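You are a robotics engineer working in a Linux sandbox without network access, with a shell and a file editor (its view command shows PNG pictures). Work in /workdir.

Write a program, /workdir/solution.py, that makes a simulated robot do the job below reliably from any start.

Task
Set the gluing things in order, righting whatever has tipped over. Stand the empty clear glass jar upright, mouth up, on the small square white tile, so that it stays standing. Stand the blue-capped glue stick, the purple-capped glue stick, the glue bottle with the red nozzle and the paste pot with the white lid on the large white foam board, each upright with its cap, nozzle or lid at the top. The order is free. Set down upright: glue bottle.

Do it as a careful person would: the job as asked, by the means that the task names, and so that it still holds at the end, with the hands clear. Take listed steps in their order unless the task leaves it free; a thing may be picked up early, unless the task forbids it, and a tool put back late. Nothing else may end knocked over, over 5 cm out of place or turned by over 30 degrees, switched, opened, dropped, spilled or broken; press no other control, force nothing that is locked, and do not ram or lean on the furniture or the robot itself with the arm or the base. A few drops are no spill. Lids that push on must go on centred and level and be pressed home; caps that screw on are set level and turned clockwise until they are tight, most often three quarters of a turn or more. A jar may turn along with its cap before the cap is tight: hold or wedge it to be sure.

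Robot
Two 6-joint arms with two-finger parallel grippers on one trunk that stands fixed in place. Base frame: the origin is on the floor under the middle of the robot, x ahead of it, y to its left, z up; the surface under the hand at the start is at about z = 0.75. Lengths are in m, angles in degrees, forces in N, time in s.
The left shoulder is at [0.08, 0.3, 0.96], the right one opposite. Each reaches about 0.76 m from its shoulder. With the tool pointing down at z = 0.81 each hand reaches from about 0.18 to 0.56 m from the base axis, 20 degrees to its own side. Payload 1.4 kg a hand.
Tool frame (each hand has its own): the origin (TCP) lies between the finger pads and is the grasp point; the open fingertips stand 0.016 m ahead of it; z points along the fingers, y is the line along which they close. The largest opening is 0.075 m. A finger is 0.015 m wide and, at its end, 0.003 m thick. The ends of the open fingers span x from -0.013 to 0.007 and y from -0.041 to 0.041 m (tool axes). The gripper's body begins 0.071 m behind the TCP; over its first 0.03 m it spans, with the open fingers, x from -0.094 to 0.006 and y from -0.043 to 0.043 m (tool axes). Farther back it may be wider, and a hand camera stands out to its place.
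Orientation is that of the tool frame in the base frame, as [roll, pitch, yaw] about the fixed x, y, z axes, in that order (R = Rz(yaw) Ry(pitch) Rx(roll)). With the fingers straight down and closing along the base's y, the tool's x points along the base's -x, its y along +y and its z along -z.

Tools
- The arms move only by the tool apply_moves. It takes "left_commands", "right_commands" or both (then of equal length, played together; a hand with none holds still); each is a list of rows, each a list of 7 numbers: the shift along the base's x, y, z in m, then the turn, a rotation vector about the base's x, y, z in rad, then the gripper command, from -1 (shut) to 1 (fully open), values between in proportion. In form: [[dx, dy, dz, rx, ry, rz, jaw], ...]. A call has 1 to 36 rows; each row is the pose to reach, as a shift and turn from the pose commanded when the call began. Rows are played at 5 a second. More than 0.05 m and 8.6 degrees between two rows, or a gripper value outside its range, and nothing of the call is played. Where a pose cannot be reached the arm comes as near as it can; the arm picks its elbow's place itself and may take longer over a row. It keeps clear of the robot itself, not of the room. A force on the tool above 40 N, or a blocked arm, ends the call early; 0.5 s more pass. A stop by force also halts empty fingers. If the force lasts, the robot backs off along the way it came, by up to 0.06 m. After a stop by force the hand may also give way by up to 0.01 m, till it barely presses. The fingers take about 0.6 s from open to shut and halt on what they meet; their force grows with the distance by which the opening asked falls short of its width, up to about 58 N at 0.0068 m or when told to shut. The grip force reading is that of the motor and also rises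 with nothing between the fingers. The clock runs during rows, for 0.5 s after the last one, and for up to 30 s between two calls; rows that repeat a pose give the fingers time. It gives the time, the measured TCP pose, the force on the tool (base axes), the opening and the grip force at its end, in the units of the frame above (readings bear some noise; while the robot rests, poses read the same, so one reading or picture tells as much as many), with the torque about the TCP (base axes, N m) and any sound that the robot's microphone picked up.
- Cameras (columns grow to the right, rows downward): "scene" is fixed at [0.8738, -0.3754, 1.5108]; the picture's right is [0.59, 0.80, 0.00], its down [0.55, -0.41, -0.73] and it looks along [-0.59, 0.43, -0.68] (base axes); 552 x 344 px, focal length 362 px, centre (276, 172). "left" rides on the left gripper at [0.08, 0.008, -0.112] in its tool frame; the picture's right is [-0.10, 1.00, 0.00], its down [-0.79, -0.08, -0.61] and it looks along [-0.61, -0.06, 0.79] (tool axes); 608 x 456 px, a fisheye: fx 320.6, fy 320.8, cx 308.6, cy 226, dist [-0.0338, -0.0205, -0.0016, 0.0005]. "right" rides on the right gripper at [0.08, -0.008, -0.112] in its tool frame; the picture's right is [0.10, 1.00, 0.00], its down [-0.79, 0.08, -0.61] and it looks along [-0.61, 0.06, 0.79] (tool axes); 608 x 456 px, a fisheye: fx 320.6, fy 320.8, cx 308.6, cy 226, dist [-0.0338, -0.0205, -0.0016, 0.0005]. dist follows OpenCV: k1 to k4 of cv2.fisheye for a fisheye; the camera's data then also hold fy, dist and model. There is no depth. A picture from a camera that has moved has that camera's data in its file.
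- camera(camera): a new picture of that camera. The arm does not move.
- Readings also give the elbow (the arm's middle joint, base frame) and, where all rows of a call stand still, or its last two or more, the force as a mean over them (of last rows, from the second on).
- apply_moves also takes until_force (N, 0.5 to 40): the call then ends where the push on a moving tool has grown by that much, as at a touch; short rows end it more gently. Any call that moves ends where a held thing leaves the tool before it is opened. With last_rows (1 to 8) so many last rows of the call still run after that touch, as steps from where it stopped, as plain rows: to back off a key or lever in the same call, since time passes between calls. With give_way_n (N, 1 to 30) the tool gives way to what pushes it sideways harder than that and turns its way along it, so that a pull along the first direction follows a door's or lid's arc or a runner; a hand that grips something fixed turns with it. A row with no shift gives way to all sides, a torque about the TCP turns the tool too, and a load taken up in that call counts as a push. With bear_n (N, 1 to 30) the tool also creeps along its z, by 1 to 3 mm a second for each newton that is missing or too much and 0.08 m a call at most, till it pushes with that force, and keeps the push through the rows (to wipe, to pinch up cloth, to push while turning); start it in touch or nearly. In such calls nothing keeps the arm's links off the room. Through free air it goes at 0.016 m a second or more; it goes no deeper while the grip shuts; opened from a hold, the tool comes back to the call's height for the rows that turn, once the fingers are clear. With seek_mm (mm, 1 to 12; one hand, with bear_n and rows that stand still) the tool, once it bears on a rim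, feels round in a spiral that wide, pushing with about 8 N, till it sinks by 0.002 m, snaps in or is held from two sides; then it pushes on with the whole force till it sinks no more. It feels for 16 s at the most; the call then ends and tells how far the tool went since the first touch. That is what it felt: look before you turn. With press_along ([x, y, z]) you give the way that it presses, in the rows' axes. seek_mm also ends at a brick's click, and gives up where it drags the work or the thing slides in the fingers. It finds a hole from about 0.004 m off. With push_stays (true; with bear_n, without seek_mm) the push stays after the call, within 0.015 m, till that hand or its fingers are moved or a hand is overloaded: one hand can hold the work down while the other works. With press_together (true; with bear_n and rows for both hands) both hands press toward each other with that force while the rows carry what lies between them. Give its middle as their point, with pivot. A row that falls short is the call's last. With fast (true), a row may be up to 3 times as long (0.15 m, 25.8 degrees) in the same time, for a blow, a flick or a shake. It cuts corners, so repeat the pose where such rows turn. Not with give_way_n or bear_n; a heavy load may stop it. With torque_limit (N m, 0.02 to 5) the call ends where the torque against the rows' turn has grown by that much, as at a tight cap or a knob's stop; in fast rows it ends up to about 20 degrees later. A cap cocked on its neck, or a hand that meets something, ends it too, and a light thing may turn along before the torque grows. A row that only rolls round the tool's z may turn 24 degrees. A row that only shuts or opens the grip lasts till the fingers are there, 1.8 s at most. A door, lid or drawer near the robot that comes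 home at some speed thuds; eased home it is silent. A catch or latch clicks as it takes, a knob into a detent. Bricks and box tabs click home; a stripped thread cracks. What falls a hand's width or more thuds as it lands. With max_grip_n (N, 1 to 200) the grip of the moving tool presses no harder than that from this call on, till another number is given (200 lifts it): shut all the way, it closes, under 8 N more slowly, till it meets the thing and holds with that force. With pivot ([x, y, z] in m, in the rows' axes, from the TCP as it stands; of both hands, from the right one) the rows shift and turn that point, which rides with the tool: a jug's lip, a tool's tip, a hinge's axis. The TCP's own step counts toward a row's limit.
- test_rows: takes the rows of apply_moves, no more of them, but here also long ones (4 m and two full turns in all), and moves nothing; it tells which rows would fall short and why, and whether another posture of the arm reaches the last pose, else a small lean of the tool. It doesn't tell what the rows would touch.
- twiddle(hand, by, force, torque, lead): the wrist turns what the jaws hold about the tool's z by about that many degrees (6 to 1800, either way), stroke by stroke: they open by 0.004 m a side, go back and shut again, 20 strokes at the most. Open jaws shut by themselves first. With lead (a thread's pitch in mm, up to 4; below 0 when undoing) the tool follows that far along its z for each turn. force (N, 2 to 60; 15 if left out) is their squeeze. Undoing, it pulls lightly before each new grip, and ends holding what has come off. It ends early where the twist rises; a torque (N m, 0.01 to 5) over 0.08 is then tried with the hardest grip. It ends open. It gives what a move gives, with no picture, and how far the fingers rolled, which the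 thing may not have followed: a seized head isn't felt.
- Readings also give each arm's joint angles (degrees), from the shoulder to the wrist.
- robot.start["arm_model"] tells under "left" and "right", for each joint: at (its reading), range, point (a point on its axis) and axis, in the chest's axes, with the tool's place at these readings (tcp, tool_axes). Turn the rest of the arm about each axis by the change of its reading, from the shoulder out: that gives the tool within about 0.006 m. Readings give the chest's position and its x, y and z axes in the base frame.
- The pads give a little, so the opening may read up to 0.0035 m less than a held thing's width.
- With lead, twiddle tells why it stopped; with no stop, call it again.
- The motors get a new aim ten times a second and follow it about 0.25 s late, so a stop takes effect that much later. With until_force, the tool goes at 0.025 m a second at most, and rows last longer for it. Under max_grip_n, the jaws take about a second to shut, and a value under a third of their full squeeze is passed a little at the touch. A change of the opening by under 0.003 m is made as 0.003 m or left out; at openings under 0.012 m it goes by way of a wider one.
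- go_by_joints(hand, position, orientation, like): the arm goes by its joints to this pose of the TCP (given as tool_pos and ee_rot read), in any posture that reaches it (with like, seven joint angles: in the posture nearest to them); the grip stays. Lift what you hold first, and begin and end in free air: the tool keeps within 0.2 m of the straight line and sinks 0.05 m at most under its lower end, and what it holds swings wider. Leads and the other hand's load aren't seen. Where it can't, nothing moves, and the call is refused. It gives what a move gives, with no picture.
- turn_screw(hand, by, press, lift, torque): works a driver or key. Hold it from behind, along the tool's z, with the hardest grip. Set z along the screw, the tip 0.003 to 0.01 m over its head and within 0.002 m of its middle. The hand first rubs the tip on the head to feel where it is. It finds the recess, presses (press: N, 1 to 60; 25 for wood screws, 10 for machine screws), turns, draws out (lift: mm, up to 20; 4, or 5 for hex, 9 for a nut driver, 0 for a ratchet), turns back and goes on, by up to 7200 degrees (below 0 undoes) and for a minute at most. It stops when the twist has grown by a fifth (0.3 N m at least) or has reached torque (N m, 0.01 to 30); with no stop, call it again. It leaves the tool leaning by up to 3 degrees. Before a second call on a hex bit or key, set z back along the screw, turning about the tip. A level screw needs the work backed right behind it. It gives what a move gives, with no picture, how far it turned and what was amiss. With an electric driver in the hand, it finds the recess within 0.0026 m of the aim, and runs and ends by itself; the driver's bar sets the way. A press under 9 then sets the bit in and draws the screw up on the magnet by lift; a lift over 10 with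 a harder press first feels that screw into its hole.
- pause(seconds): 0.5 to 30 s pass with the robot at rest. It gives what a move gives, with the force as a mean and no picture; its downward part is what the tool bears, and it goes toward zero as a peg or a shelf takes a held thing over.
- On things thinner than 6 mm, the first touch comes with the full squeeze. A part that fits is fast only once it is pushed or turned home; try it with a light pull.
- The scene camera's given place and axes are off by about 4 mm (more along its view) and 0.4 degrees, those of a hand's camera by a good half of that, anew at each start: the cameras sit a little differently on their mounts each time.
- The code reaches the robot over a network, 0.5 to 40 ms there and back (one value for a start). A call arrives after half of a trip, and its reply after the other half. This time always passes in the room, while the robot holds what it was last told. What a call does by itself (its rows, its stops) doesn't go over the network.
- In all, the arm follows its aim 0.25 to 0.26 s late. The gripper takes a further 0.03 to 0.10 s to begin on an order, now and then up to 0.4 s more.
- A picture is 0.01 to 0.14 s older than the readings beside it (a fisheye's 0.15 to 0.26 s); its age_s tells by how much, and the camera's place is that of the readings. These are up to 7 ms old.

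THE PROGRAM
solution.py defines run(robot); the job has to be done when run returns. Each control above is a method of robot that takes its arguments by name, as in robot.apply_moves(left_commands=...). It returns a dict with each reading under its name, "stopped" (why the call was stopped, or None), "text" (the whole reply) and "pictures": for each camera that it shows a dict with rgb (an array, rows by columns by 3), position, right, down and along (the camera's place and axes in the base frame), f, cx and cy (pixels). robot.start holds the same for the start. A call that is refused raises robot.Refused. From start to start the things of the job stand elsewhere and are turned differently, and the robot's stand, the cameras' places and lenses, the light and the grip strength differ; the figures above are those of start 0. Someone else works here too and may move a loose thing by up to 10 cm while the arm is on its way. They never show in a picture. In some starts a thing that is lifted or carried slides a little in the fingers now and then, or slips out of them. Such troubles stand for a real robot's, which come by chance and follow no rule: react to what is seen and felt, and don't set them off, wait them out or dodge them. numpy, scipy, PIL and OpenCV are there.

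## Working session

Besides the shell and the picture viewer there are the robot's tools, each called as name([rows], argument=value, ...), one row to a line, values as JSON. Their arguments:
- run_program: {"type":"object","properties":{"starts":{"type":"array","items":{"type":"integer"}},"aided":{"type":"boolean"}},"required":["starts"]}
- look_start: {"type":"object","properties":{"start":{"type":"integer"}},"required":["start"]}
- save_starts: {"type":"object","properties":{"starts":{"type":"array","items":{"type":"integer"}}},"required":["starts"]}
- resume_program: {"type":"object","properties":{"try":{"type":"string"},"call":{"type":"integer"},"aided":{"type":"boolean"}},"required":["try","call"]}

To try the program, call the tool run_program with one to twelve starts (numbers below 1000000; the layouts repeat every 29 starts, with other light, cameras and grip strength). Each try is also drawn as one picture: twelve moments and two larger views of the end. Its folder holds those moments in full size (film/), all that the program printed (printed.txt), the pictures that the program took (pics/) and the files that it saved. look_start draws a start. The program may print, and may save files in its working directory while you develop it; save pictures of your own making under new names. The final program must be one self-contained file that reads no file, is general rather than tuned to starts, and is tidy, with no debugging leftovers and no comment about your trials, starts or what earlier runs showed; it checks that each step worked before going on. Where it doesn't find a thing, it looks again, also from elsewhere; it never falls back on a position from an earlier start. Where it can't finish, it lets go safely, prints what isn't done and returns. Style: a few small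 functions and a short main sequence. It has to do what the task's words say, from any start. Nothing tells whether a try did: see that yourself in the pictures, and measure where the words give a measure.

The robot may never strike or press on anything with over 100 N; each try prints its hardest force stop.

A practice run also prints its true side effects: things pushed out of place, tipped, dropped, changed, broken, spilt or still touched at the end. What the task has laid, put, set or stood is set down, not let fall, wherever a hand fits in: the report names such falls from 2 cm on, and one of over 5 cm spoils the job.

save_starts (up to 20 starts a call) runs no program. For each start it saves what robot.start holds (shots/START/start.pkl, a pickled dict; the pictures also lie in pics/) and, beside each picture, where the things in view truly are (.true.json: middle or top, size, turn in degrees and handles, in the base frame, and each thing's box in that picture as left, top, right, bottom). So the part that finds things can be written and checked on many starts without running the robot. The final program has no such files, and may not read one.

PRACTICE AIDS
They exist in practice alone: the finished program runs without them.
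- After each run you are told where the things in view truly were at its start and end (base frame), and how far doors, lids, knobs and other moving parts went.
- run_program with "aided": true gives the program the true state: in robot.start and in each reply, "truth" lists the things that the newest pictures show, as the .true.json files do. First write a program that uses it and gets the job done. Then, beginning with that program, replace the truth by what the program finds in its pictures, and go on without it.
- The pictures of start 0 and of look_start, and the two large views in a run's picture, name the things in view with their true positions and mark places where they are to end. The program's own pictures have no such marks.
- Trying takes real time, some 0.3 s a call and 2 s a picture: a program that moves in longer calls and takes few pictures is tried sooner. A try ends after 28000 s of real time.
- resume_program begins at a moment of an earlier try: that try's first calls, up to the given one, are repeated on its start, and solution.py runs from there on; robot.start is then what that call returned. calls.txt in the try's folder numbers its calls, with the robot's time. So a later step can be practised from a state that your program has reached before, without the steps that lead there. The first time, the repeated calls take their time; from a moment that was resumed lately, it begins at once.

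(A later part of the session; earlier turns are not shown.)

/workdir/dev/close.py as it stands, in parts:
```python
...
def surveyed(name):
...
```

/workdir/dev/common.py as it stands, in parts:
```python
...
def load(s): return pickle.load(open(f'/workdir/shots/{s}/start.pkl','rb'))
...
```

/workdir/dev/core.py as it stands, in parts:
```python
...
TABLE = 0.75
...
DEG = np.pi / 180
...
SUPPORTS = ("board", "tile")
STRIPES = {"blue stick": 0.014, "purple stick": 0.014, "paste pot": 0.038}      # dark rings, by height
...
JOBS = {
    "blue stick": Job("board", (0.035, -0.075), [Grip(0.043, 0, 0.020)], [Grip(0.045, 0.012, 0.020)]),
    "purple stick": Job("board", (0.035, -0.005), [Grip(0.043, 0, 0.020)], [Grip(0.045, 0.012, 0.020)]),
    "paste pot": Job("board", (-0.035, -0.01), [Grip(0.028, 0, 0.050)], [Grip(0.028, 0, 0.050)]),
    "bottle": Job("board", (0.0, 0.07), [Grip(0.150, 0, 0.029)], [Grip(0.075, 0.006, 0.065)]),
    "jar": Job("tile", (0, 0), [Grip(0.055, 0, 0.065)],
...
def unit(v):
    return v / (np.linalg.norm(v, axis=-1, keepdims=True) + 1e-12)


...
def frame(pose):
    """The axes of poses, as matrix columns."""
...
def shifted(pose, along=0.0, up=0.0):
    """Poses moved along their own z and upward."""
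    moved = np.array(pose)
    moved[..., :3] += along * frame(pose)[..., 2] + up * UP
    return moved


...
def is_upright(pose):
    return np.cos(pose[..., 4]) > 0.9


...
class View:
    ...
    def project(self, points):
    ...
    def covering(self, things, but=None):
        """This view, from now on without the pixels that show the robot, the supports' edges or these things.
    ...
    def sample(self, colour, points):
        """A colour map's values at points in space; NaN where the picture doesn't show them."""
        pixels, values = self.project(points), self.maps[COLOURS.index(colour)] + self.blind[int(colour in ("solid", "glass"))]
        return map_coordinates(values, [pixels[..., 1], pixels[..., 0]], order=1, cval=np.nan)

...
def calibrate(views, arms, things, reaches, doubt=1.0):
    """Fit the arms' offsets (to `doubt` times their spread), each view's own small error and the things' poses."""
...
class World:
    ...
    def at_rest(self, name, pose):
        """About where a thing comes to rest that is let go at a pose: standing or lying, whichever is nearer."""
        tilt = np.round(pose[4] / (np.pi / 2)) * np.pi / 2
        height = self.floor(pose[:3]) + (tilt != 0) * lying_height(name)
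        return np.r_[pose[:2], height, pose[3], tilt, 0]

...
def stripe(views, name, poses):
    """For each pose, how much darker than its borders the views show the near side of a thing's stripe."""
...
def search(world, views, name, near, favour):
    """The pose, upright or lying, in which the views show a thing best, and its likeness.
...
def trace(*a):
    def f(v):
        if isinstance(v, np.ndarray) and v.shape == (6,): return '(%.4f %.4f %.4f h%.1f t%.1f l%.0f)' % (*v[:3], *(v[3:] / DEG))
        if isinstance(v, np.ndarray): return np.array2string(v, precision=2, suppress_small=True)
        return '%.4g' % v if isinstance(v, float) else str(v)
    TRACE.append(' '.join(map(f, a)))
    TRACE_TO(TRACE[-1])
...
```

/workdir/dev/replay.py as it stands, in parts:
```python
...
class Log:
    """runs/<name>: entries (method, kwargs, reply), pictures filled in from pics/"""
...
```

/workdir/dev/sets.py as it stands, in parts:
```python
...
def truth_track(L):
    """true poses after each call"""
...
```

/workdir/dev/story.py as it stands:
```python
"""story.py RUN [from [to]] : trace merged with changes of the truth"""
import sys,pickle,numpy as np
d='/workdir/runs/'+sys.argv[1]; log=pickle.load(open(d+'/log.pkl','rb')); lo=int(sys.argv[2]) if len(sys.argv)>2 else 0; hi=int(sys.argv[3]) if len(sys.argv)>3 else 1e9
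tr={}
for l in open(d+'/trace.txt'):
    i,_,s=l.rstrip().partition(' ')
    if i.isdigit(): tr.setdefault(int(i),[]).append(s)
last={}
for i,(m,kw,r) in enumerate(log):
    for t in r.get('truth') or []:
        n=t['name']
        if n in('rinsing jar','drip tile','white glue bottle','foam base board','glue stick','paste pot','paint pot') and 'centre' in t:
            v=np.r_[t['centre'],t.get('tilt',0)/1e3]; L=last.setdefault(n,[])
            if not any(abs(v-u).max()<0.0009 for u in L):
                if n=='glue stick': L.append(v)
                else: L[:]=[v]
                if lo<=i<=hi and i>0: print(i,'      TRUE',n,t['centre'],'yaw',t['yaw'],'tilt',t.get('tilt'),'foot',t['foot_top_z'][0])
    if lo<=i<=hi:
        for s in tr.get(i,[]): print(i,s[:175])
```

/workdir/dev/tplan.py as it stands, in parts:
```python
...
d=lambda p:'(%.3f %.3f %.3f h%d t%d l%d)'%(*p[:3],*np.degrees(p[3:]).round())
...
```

View /workdir/view/c.png

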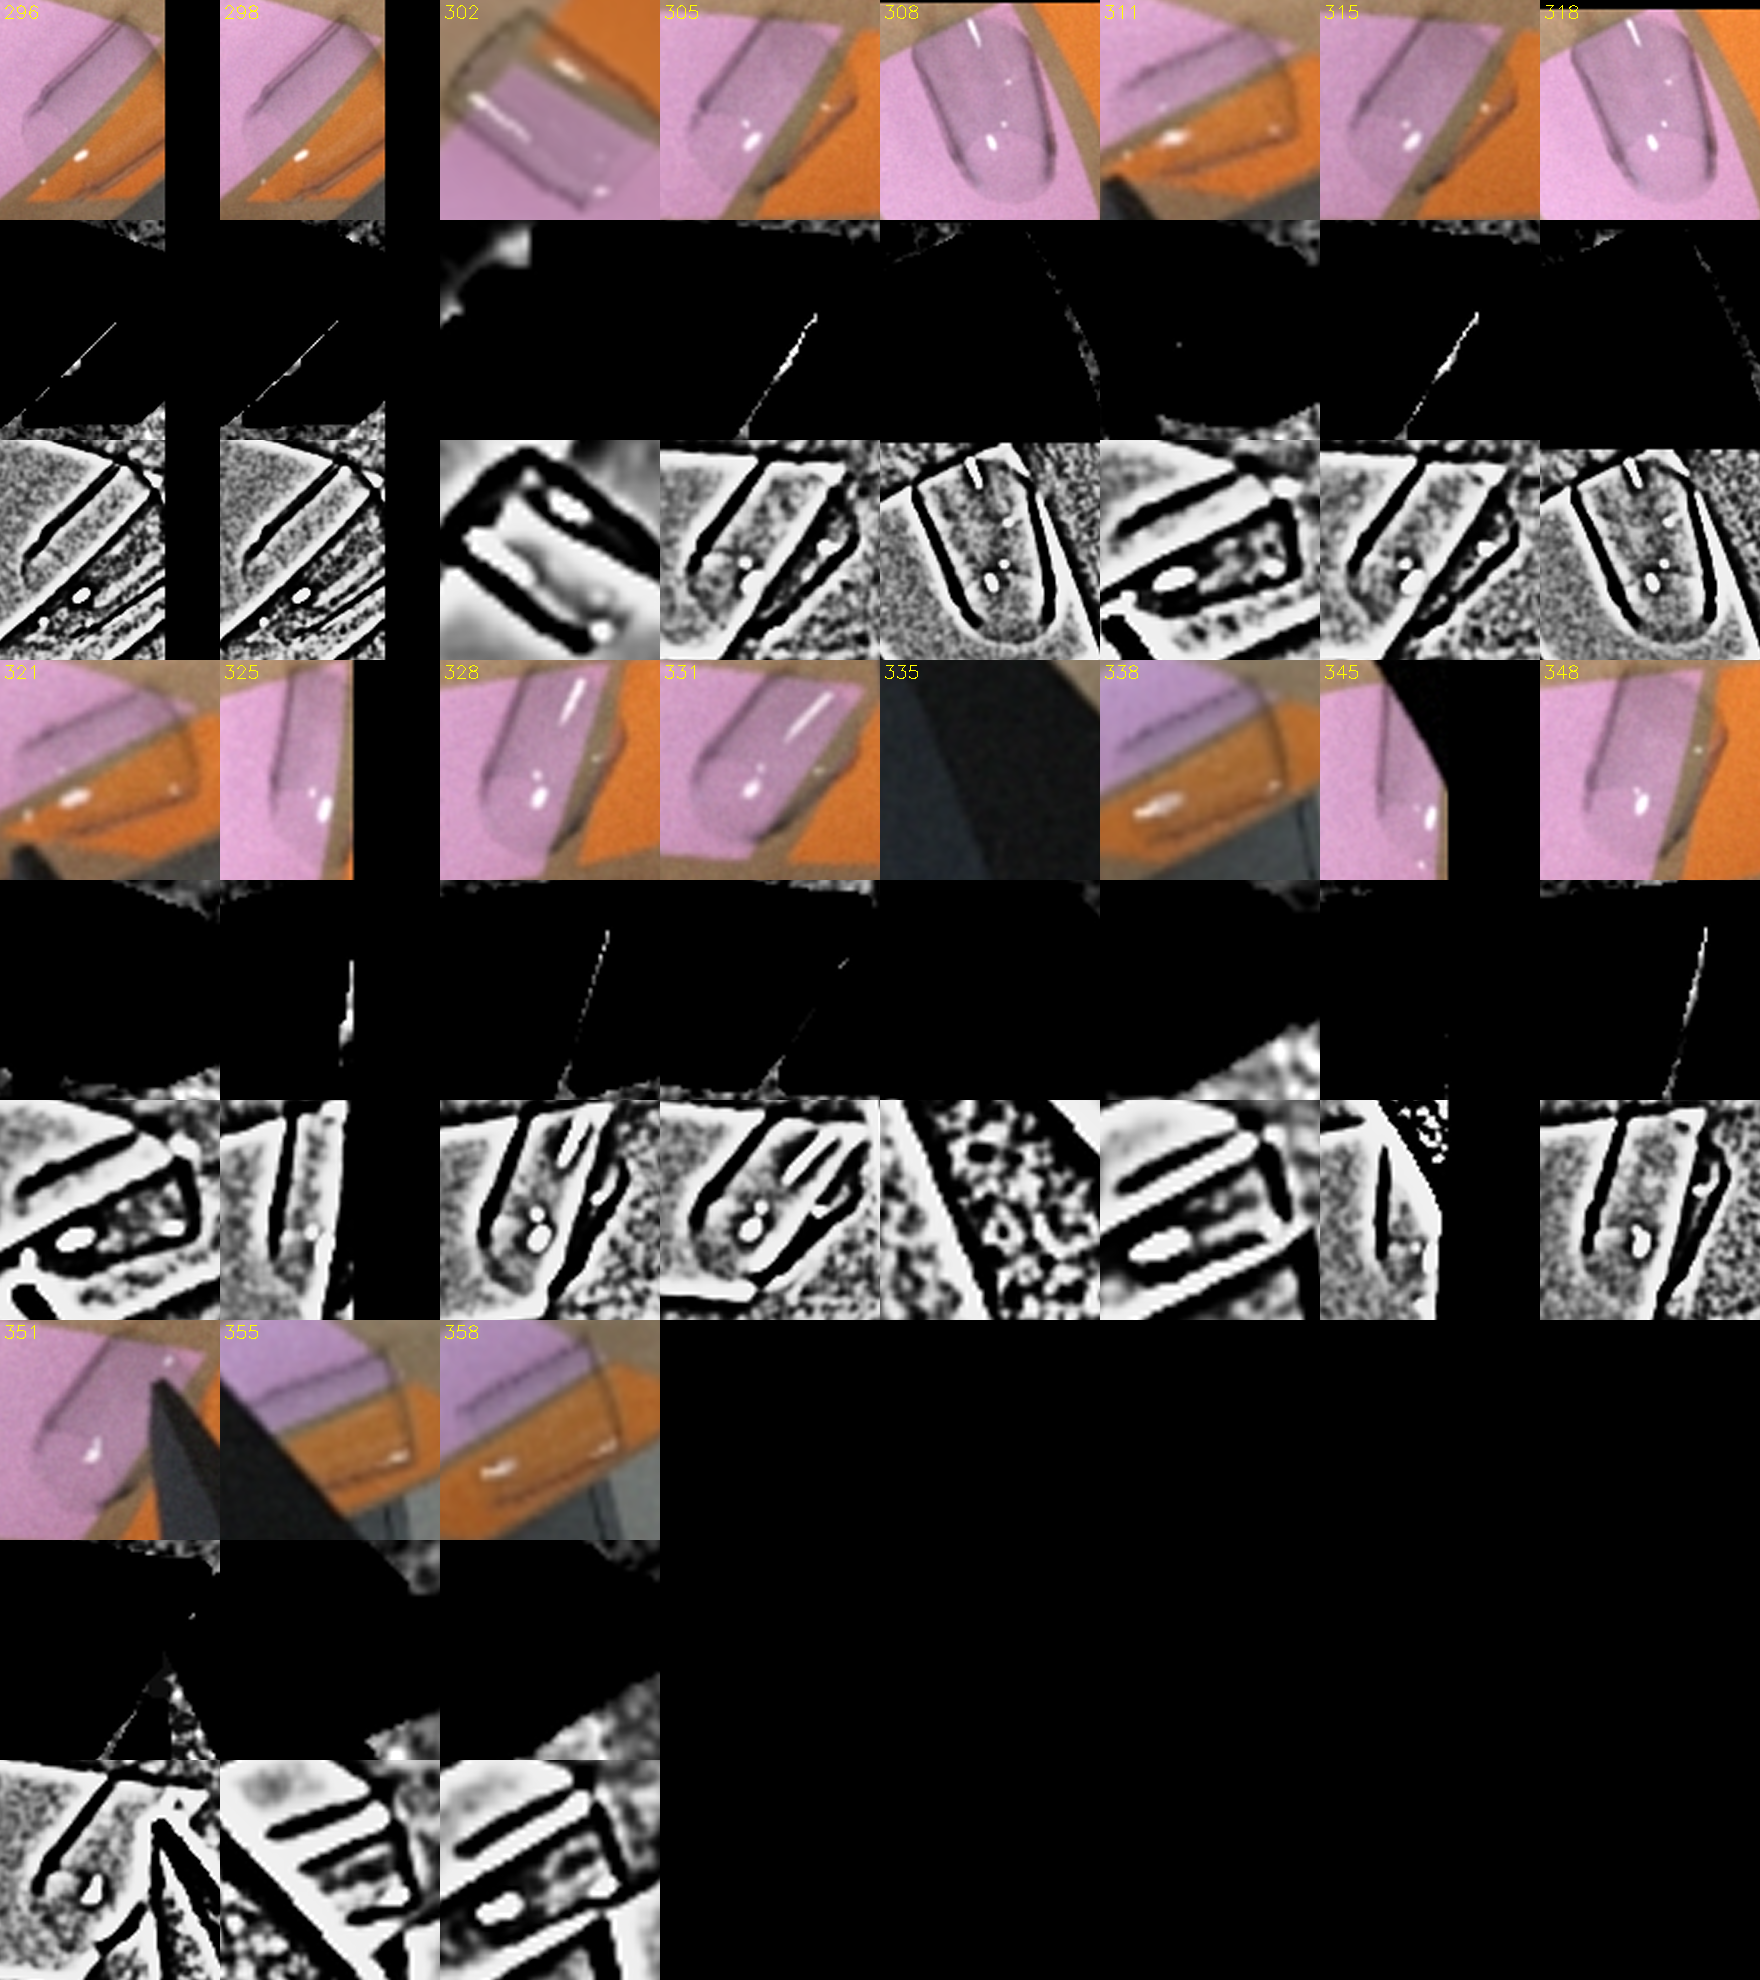

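```bash
cd /workdir/dev && python story.py 017_start19 355 725 | grep -i "paste\|mouth\|TROUBLE\|STOP\|STAGE" | grep -v "slide" | cut -c1-175 | awk '/TRUE/{t=$0;next}{if(t)print t;t="";print}' | head -70; python story.py 017_start9 515 543 | grep -v "TRUE\|settle\|lower" | cut -c1-175;  python story.py 017_start9 592 622 | grep "held" | cut -c1-175
```

```text
361 plan paste pot left 14.69 (0.3916 0.0845 0.7820 h-86.4 t150.0 l0) (0.4416 0.0331 0.7760 h15.0 t150.0 l0)
364 search paste pot True 0 (0.3969 0.0641 0.7820 h92.9 t90.0 l0) [0.91 0.36 0.22 0.11 0.07 0.59 0.35 0.29 0.35]
366 sight paste pot (0.3934 0.0566 0.7820 h-86.4 t-90.0 l0) (0.3971 0.0565 0.7777 h-87.5 t-90.0 l-0) 0.8913
369 sight paste pot (0.3971 0.0565 0.7820 h-87.5 t-90.0 l-0) (0.3966 0.0551 0.7768 h-87.5 t-90.0 l-0) 0.5705
372 sight paste pot (0.3966 0.0551 0.7820 h-87.5 t-90.0 l-0) (0.3967 0.0550 0.7770 h-86.8 t-90.0 l-0) 0.3239
372 mouth -0.09611
373 TROUBLE the paste pot seems to lie the other way round
399 search paste pot True 0 (0.3940 0.0514 0.7820 h89.6 t90.0 l0) [0.7  0.46 0.15 0.26 0.08 0.36 0.54 0.5  0.29]
399 mouth 0.3522
399 plan paste pot left 14.71 (0.3942 0.0794 0.7820 h-90.4 t155.0 l0) (0.4416 0.0331 0.7760 h15.0 t155.0 l0)
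403 search paste pot True 0 (0.3955 0.0598 0.7820 h92.2 t90.0 l0) [0.85 0.28 0.14 0.18 0.13 0.62 0.31 0.28 0.33]
405 sight paste pot (0.3940 0.0514 0.7820 h-90.4 t-90.0 l0) (0.3949 0.0542 0.7779 h-88.4 t-90.0 l-0) 0.7705
410 sight paste pot (0.3949 0.0542 0.7820 h-88.4 t-90.0 l-0) (0.3957 0.0529 0.7769 h-87.7 t-90.0 l-0) 0.7004
414 sight paste pot (0.3957 0.0529 0.7820 h-87.7 t-90.0 l-0) (0.3962 0.0531 0.7775 h-87.9 t-90.0 l-0) 0.3021
414 mouth -0.1088
415       TRUE paste pot [0.394, 0.078, 0.777] yaw -154.0 tilt 84 foot 0.744
415 grip paste pot 0.0499
419       TRUE paste pot [0.395, 0.077, 0.817] yaw -154.0 tilt 84 foot 0.783
421 held paste pot (0.3968 0.0529 0.8172 h-87.7 t-90.0 l0) 49.9
423       TRUE paste pot [0.428, 0.051, 0.817] yaw -102.0 tilt 83 foot 0.782
425 held paste pot (0.4473 0.0354 0.8168 h-36.9 t-89.1 l1) 49.9
432       TRUE paste pot [0.445, 0.036, 0.815] yaw -51.0 tilt 84 foot 0.782
433 held paste pot (0.4694 0.0410 0.8166 h15.0 t-90.0 l-0) 50
441       TRUE paste pot [0.438, 0.04, 0.776] yaw 153.0 tilt 94 foot 0.746
444 sight paste pot (0.4686 0.0404 0.7760 h15.0 t-90.0 l0) (0.4643 0.0425 0.7742 h14.2 t-90.0 l-0) 0.1998
444 TROUBLE the paste pot is not seen in its place
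466 search paste pot True 0 (0.4604 0.0446 0.7760 h15.3 t-90.0 l-0) [0.79 0.4  0.26 0.06 0.13 0.53 0.31 0.63 0.24]
466 mouth -3.275
481 mouth 1.122
560 plan paste pot left 17.68 (0.4363 0.0380 0.7760 h15.3 t155.0 l5) (0.4869 -0.0184 0.7760 h-75.0 t155.0 l0)
563 search paste pot True 0 (0.4105 0.0276 0.7760 h17.0 t-270.0 l-0) [0.78 0.05 0.12 0.09 0.12 0.11 0.28 0.19 0.37]
565 sight paste pot (0.4093 0.0307 0.7760 h15.3 t-270.0 l5) (0.4120 0.0291 0.7749 h16.0 t-270.0 l5) 0.4336
568 sight paste pot (0.4120 0.0291 0.7760 h16.0 t-270.0 l5) (0.4127 0.0296 0.7751 h16.4 t-270.0 l5) 0.4283
572 sight paste pot (0.4127 0.0296 0.7760 h16.4 t-270.0 l5) (0.4111 0.0288 0.7762 h17.6 t-270.0 l5) 0.2836
573 mouth 2.005
574       TRUE paste pot [0.439, 0.039, 0.776] yaw 149.0 tilt 94 foot 0.746
574 grip paste pot 0.0506
578       TRUE paste pot [0.439, 0.039, 0.815] yaw 150.0 tilt 94 foot 0.786
580 held paste pot (0.4115 0.0287 0.8165 h17.8 t-269.9 l5) 50.6
599       TRUE paste pot [0.437, 0.04, 0.776] yaw 127.0 tilt 94 foot 0.743
600 TROUBLE found no clear way
624 search paste pot True 0 (0.4077 0.0296 0.7760 h17.0 t-270.0 l0) [0.72 0.42 0.06 0.1  0.05 0.71 0.57 0.35 0.34]
624 mouth 2.58
624 plan paste pot left 18.8 (0.4345 0.0378 0.7760 h17.0 t155.0 l10) (0.4869 -0.0184 0.7760 h-75.0 t155.0 l0)
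627 search paste pot True 0 (0.4081 0.0263 0.7760 h19.3 t-270.0 l0) [ 0.84  0.18  0.2  -0.06  0.32  0.15  0.23  0.23  0.24]
629 sight paste pot (0.4077 0.0296 0.7760 h17.0 t-270.0 l10) (0.4084 0.0269 0.7757 h18.4 t-270.0 l10) 0.5557
633 sight paste pot (0.4084 0.0269 0.7760 h18.4 t-270.0 l10) (0.4089 0.0270 0.7761 h19.2 t-270.0 l10) 0.4973
636 sight paste pot (0.4089 0.0270 0.7760 h19.2 t-270.0 l10) (0.4097 0.0273 0.7758 h19.3 t-270.0 l10) 0.369
636 mouth 2.169
637       TRUE paste pot [0.438, 0.038, 0.775] yaw 119.0 tilt 92 foot 0.743
637 grip paste pot 0.0505
642       TRUE paste pot [0.438, 0.04, 0.814] yaw 118.0 tilt 92 foot 0.782
644 held paste pot (0.4091 0.0280 0.8154 h19.1 t-270.0 l10) 50.5
661       TRUE paste pot [0.435, 0.044, 0.776] yaw 119.0 tilt 94 foot 0.741
663 TROUBLE found no clear way
687 search paste pot True 0 (0.4055 0.0326 0.7760 h18.2 t-270.0 l0) [0.76 0.42 0.08 0.04 0.05 0.73 0.6  0.34 0.35]
687 mouth 2.55
687 plan paste pot left 19.78 (0.4321 0.0414 0.7760 h18.2 t145.0 l15) (0.4869 0.0116 0.7760 h-75.0 t145.0 l0)
690 search paste pot True 0 (0.4088 0.0306 0.7760 h20.2 t-270.0 l0) [ 0.8   0.15  0.07 -0.13  0.06  0.26  0.24  0.18  0.35]
692 sight paste pot (0.4055 0.0326 0.7760 h18.2 t-270.0 l15) (0.4090 0.0309 0.7756 h19.2 t-270.0 l15) 0.4554
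695 sight paste pot (0.4090 0.0309 0.7760 h19.2 t-270.0 l15) (0.4090 0.0313 0.7759 h20.5 t-270.0 l15) 0.478
703 sight paste pot (0.4090 0.0313 0.7760 h20.5 t-270.0 l15) (0.4082 0.0312 0.7762 h21.0 t-270.0 l15) 0.3473
704 mouth 1.719
705       TRUE paste pot [0.438, 0.034, 0.775] yaw -106.0 tilt 94 foot 0.745
705 grip paste pot 0.0512
709       TRUE paste pot [0.438, 0.036, 0.816] yaw -104.0 tilt 94 foot 0.786
711 held paste pot (0.4128 0.0210 0.8158 h23.9 t-269.9 l11) 51.2
717       TRUE paste pot [0.433, 0.019, 0.776] yaw -73.0 tilt 90 foot 0.74
719 TROUBLE found no clear way
517 search jar True 0 (0.2594 -0.0296 0.7560 h-95.5 t0.0 l0) [0.58 0.09 0.42 0.04 0.09 0.12 0.15 0.12 0.08]
517 plan paste pot right 5.084 (0.3762 -0.0131 0.7780 h-30.0 t160.0 l0) (0.2907 -0.2415 0.7830 h-60.0 t160.0 l0)
520 search paste pot True 0 (0.3739 -0.0101 0.7500 h9.8 t0.0 l-0) [1.24 0.83 0.14 0.13 0.08 0.52 0.35 0.3  0.08]
522 sight paste pot (0.3762 -0.0131 0.7500 h-30.0 t0.0 l0) (0.3781 -0.0124 0.7456 h-30.0 t-0.0 l-0) 0.9727
525 sight paste pot (0.3781 -0.0124 0.7500 h-30.0 t-0.0 l-0) (0.3792 -0.0130 0.7446 h-30.0 t-0.0 l0) 0.8452
529 sight paste pot (0.3792 -0.0130 0.7500 h-30.0 t-0.0 l0) (0.3794 -0.0130 0.7445 h-30.0 t-0.0 l0) 0.7525
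530 grip paste pot 0.0486
536 slide paste pot 0 0.7601 0.5601 0.1605
536 held paste pot (0.3789 -0.0129 0.7890 h-29.7 t0.0 l-0) 48.6
543 TROUBLE found no clear way
614 held paste pot (0.3597 -0.0137 0.7892 h-30.0 t-0.1 l-0) 48.9
619 held paste pot (0.3727 -0.1668 0.9009 h-43.2 t2.5 l-1) 48.9
```

```bash
cd /workdir/dev && cat > potsets.py <<'EOF'
"""potsets.py RUN : pickle small view sets round the paste pot whenever it is not upright (and some upright ones)"""
import replay
from sets import *
run=sys.argv[1]; L=Log(run); T=truth_track(L); n='paste pot'
at=sorted({int(l.split()[0]) for l in open(L.dir+'/trace.txt') if l.split()[1:4]==['search','paste','pot']})
scenes=[i for i,e in enumerate(L.log) if e[0]=='camera' and e[1]['camera']=='scene']
seen=set()
for k,s in enumerate(scenes):
    end=min([i for i in at if i>s] or [0])
    if not end or (k+1<len(scenes) and end>scenes[k+1]) or end-s>60: continue
    t=T[end][n]; c=shifted(t,0.025)[:3]; key=tuple(c.round(2))
    if (key,) in seen and is_upright(t) or (key,2) in seen: continue
    seen.add((key,2) if (key,) in seen else (key,))
    replay.WANT=lambda i:s<=i<=end
    L2,b,views=surveyed(run); g=[v for v in views if s<=v.i<=end]; w=b.world
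    th={m:(w.at_rest(m,p) if m in JOBS else p) for m,p in T[end].items()}; th={m:p for m,p in th.items() if m in SUPPORTS or is_upright(p) and m!=n}
    if k: w.things.clear(); w.things.update(th); calibrate(g,b.arms,w.things,(12,6,3),0.3)
    w.things[n]=np.r_[c[:2]+[.05,.03],TABLE,0,0,0]
    for v in g: v.truth=None
    for a in b.arms: a.robot=None
    pickle.dump((w,g,t),open('/tmp/pot_%s_%d.pkl'%(run,s),'wb')); print(run,s,end,len(g),d(t),flush=True); del views,g
EOF
rm -f /tmp/pot_*; df -h /tmp | tail -1; (for r in 015_start26 014_start16 017_start9; do python potsets.py $r; done > /tmp/a.txt 2>&1 &
for r in 017_start19 014_start19 017_start16 016_start23; do python potsets.py $r; done > /tmp/b.txt 2>&1; wait); cat /tmp/a.txt /tmp/b.txt | cut -c1-200; du -sh /tmp/pot_* | tail -1
```

```text
/dev/vda        252G  3.9G   78G   5% /
015_start26 6 46 11 (0.440 0.074 0.750 h0 t0 l0)
015_start26 167 190 6 (0.483 0.091 0.778 h32 t94 l0)
015_start26 219 233 4 (0.467 0.120 0.750 h-69 t0 l0)
015_start26 435 471 9 (0.400 -0.132 0.755 h-69 t0 l0)
014_start16 6 44 11 (0.390 -0.066 0.750 h0 t0 l0)
014_start16 198 220 6 (0.463 -0.089 0.778 h-27 t94 l0)
014_start16 504 518 4 (0.391 -0.299 0.782 h214 t94 l0)
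014_start16 554 564 4 (0.391 -0.299 0.782 h214 t94 l0)
017_start9 6 44 11 (0.340 -0.003 0.750 h0 t0 l0)
017_start9 234 258 6 (0.389 -0.065 0.778 h124 t94 l0)
017_start9 319 342 6 (0.389 -0.065 0.778 h124 t94 l0)
017_start9 469 492 6 (0.376 -0.010 0.803 h190 t180 l0)
017_start9 546 568 6 (0.361 -0.014 0.803 h195 t180 l0)
017_start9 638 675 9 (0.292 -0.244 0.808 h165 t180 l0)
017_start19 6 46 11 (0.390 0.019 0.750 h0 t0 l0)
017_start19 195 219 6 (0.395 0.028 0.776 h-84 t90 l0)
017_start19 253 275 6 (0.385 0.101 0.776 h-66 t85 l0)
017_start19 377 399 6 (0.385 0.101 0.776 h-66 t85 l0)
017_start19 447 466 6 (0.449 0.062 0.778 h243 t94 l0)
017_start19 603 624 6 (0.457 0.055 0.778 h217 t94 l0)
017_start19 722 741 6 (0.409 0.012 0.776 h17 t90 l0)
017_start19 743 777 9 (0.409 0.012 0.776 h17 t90 l0)
014_start19 6 46 11 (0.390 0.019 0.750 h0 t0 l0)
014_start19 240 261 6 (0.511 -0.064 0.778 h99 t94 l0)
014_start19 304 314 4 (0.511 -0.064 0.778 h99 t94 l0)
014_start19 488 502 4 (0.511 -0.086 0.776 h116 t92 l0)
014_start19 612 626 4 (0.511 -0.086 0.776 h116 t92 l0)
017_start16 6 44 11 (0.390 -0.066 0.750 h0 t0 l0)
017_start16 190 214 6 (0.392 -0.029 0.750 h-12 t0 l0)
017_start16 392 428 9 (0.344 -0.279 0.755 h-27 t0 l0)
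016_start23 6 49 11 (0.390 0.160 0.750 h0 t0 l0)
016_start23 158 181 6 (0.374 0.104 0.750 h9 t0 l0)
016_start23 394 428 9 (0.346 -0.053 0.755 h24 t0 l0)
113M	/tmp/pot_017_start9_638.pkl
```

```bash
cd /workdir/dev && python story.py 017_start19 100 192 | grep -i "TRUE paste\|TROUBLE\|plan\|grip\|STAGE" | cut -c1-175; cat > tpot2.py <<'EOF'
from replay import *
core.TRACE_TO=lambda s:None; np.set_printoptions(precision=1,suppress=True,linewidth=220); n='paste pot'; tiles=[]
def profile(V,p,zs):
    keep=STRIPES[n]; out=stripe(V,n,np.array([shifted(p,z-keep) for z in zs])); return out
for f in sorted(glob.glob('/tmp/pot_*'))[int(sys.argv[1])::2]:
    w,g,t=pickle.load(open(f,'rb')); p,s=search(w,g,n,True,0); V=[v.covering(w.things,but=n) for v in g]
    e=(shifted(p,0.026)-shifted(t,0.025))[:2]*1e3
    print(f[9:-4].ljust(16),'t%3.0f'%(t[4]/DEG),d(p),'%.2f'%s,'err %2.0f'%np.hypot(*e),(10*profile(V,p,np.arange(0.005,0.05,0.003))).round().astype(int),flush=True)
    if not is_upright(t) and abs(np.cos(p[4]))<.5:
        P=shifted(p,0.026)[:3]; v=min(g[1:],key=lambda v:abs(unit(v.eye-P)@frame(p)[:,2])+5*(not np.isfinite(v.sample('solid',P[None])).all()))
        u=v.project(P); r=0.05*v.focal[0]/np.linalg.norm(P-v.eye); M=np.array([[90/r,0,90-90/r*u[0]],[0,90/r,90-90/r*u[1]]])
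        im=cv2.warpAffine(v.rgb[:,:,::-1].copy(),M,(180,180),flags=cv2.INTER_CUBIC); a,b=(v.project(np.array([p[:3],shifted(p,0.053)[:3]]))@M[:,:2].T+M[:,2]).astype(int).tolist()
        cv2.arrowedLine(im,a,b,(0,0,255),1); cv2.putText(im,f[9:-4].replace('start',''),(2,12),0,.45,(0,255,255),1); tiles.append(im)
cv2.imwrite('/tmp/t%s.png'%sys.argv[1],np.hstack(tiles))
EOF
(python tpot2.py 0 > /tmp/a.txt 2>&1 & python tpot2.py 1 > /tmp/b.txt 2>&1; wait); sort -k2,3 /tmp/a.txt /tmp/b.txt | cut -c1-200; python -c "
import cv2,numpy as np
I=[cv2.imread('/tmp/t%d.png'%k) for k in (0,1)];w=max(i.shape[1] for i in I)
cv2.imwrite('/workdir/view/d.png',np.vstack([cv2.copyMakeBorder(i,0,0,0,w-i.shape[1],0) for i in I]))"
```

```text
108 STAGE purple stick [1528.45 1897.74 3657.71    1.02]
114 TROUBLE staged
133 plan purple stick right 7.852 (0.4173 -0.1333 0.7748 h108.5 t215.0 l0) (0.4091 -0.1778 0.8069 h-45.0 t125.0 l0)
143       TRUE paste pot [0.397, 0.016, 0.782] yaw -93.0 tilt 35 foot 0.743
144       TRUE paste pot [0.397, 0.018, 0.783] yaw -103.0 tilt 58 foot 0.744
145       TRUE paste pot [0.397, 0.018, 0.783] yaw -104.0 tilt 60 foot 0.744
146       TRUE paste pot [0.396, 0.018, 0.783] yaw -104.0 tilt 60 foot 0.744
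147       TRUE paste pot [0.396, 0.017, 0.783] yaw -104.0 tilt 62 foot 0.745
148       TRUE paste pot [0.397, 0.016, 0.783] yaw -108.0 tilt 63 foot 0.744
151       TRUE paste pot [0.396, 0.016, 0.782] yaw -106.0 tilt 64 foot 0.745
152       TRUE paste pot [0.397, 0.015, 0.782] yaw -111.0 tilt 66 foot 0.744
152 grip purple stick 0.0191
155       TRUE paste pot [0.398, 0.003, 0.776] yaw -174.0 tilt 90 foot 0.746
186 plan paste pot right 4.292 (0.3905 0.0192 0.7780 h-15.0 t160.0 l0) (0.3460 -0.1897 0.7830 h-15.0 t160.0 l0)
192 TROUBLE the paste pot is not seen in its place
017_start9_6     t  0 (0.341 -0.004 0.750 h-14 t0 l0) 1.05 err  1 [-5 -7 -2  4  4  1 -1 -1 -4 -5 -4  4  4  2 -2  4]
014_start16_6    t  0 (0.391 -0.065 0.750 h7 t0 l0) 1.03 err  1 [-4 -7 -3  4  4  1 -1 -1 -3 -5 -3  4  5  1 -3  3]
014_start19_6    t  0 (0.391 0.019 0.750 h-15 t0 l0) 1.09 err  1 [-3 -6 -2  2  3  2  0 -1 -5 -5 -3  5  5  1 -2  3]
015_start26_6    t  0 (0.440 0.075 0.750 h-16 t0 l0) 0.97 err  1 [-4 -6 -3  2  3  1  1  0 -4 -5 -2  3  4  1  1  4]
016_start23_6    t  0 (0.389 0.166 0.750 h-11 t0 l0) 1.01 err  6 [-4 -4 -1  2  2  1  0 -2 -3 -3 -1  2  3  1  1  4]
017_start16_6    t  0 (0.391 -0.065 0.750 h8 t0 l0) 1.02 err  1 [-4 -7 -3  3  4  1 -1 -1 -3 -5 -3  4  4  1 -3  3]
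017_start19_6    t  0 (0.390 0.019 0.750 h6 t0 l0) 1.09 err  0 [-4 -5  0  4  3  0 -1 -1 -4 -5 -3  5  4  0 -1  3]
017_start9_234   t 94 (0.371 -0.024 0.776 h281 t90 l0) 0.86 err  5 [ 2 -3  1  1  1  0  1 -3 -4  1  7  7 -1 -4 -4  0]
017_start9_319   t 94 (0.369 -0.021 0.776 h283 t90 l0) 0.78 err  3 [-3 -6 -1  1 -1 -1 -1  0  0 -1  6  4  2 -3 -7 -4]
017_start9_638   t180 (0.293 -0.244 0.755 h-4 t0 l0) 0.29 err  1 [ 0  3  4  2  0  0  1  1  0  0  0 -2 -4 -2  2  5]
017_start9_546   t180 (0.361 -0.015 0.750 h-2 t0 l0) 0.88 err  1 [ 1  1  0 -1 -2 -1 -1  1  1  3  2 -2 -5 -3  3  5]
017_start9_469   t180 (0.376 -0.013 0.750 h-2 t0 l0) 0.85 err  3 [ 1  2  3  1 -3 -3 -3  0  3  3  0 -3 -4 -1  5  5]
015_start26_219  t  0 (0.468 0.120 0.750 h-2 t0 l0) 1.04 err  1 [-2 -3 -2  2  3  2 -1 -2 -3 -3 -1  3  3  1  0  3]
015_start26_435  t  0 (0.401 -0.131 0.755 h-4 t0 l0) 0.71 err  2 [-3 -2  1  4  4  0  0 -3 -4 -5 -1  4  4  0  0  3]
016_start23_158  t  0 (0.376 0.109 0.750 h-6 t0 l0) 0.95 err  6 [-3 -5 -3  0  2  2  0 -1 -3 -4 -3  3  4  2  0  3]
016_start23_394  t  0 (0.394 0.040 0.781 h288 t90 l0) 0.47 err 89 [ 0  0  0  0  0  1  1  0  1 -5 -2  3  2 -1  0  4]
017_start16_190  t  0 (0.393 -0.029 0.750 h5 t0 l0) 0.92 err  1 [-2 -5 -2  1  2  1  0 -1 -2 -3 -1  1  4  2 -2  1]
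017_start16_392  t  0 (0.345 -0.278 0.755 h0 t0 l0) 0.59 err  2 [-2  0  3  2  1  0  0 -2 -2 -3 -2  1  3  1  0  2]
017_start19_253  t 85 (0.395 0.055 0.782 h93 t90 l0) 0.46 err  3 [-2 -2 -2 -2 -1 -1  1  0  1  4  2 -1 -3  1  0 -1]
017_start19_377  t 85 (0.394 0.051 0.782 h89 t90 l0) 0.54 err  1 [ 2 -5 -4  0  2 -1 -2 -2  0  2  4  2  1 -1 -3  1]
017_start19_195  t 90 (0.394 0.027 0.776 h279 t90 l0) 0.90 err  2 [-1 -5 -1 -2  1  1  1 -3 -4  1  8  7  1 -4 -7 -3]
017_start19_722  t 90 (0.456 0.025 0.776 h198 t90 l0) 0.69 err  2 [ 0 -1  0 -1 -2 -3 -1  2  4  2 -1  2  2  0 -6 -6]
017_start19_743  t 90 (0.457 0.024 0.776 h197 t90 l0) 0.74 err  3 [ 0 -3 -3  0 -1 -2 -2  0  3  0  2  2  4  0 -6 -7]
014_start19_488  t 92 (0.492 -0.039 0.776 h294 t90 l0) 0.58 err  2 [-4 -2 -1 -1 -2  0  3  5  2  3 -2 -1 -3 -5 -4 -2]
014_start19_612  t 92 (0.510 -0.089 0.776 h109 t90 l0) 0.55 err  2 [-4 -6 -3 -3  0 -1  2  4  4  2  0 -2 -1 -1 -2 -3]
014_start16_198  t 94 (0.464 -0.090 0.776 h339 t90 l0) 0.70 err  3 [ 1 -3 -2 -2  3 -1 -2 -4  0  5  6  4 -5 -5 -5 -1]
014_start16_504  t 94 (0.425 -0.283 0.781 h257 t90 l0) 0.21 err 49 [ 0  2  2  1  0 -1 -1  0  0  0  1  0 -1 -3 -2  4]
014_start16_554  t 94 (0.400 -0.252 0.781 h52 t90 l0) 0.42 err 94 [-1  0  2  2  2  1 -1 -1 -1 -1  0  0  0 -1 -1  0]
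014_start19_240  t 94 (0.503 -0.015 0.776 h274 t90 l0) 0.70 err  3 [-2 -1 -1  1 -1 -2  1  1  0  0  3  4 -1 -5 -5  0]
014_start19_304  t 94 (0.521 -0.038 0.750 h0 t0 l0) 0.40 err 14 [ 0  0 -1 -1  0  0  1  1  0  0  0  1  1  0 -1 -1]
015_start26_167  t 94 (0.486 0.092 0.776 h32 t90 l0) 0.64 err  5 [ 1 -6 -3  1  3 -1 -3 -2  1  7  3  1 -6 -6 -3  1]
017_start19_447  t 94 (0.460 0.045 0.776 h195 t90 l0) 0.62 err  4 [ 2 -1 -2 -2  0 -2 -1  0  2  0  0  2  4  1 -4 -5]
017_start19_603  t 94 (0.460 0.045 0.776 h195 t90 l0) 0.72 err  3 [ 1 -2 -1 -2 -1 -1 -1  0  0 -1  2  4  3  0 -6 -6]
```

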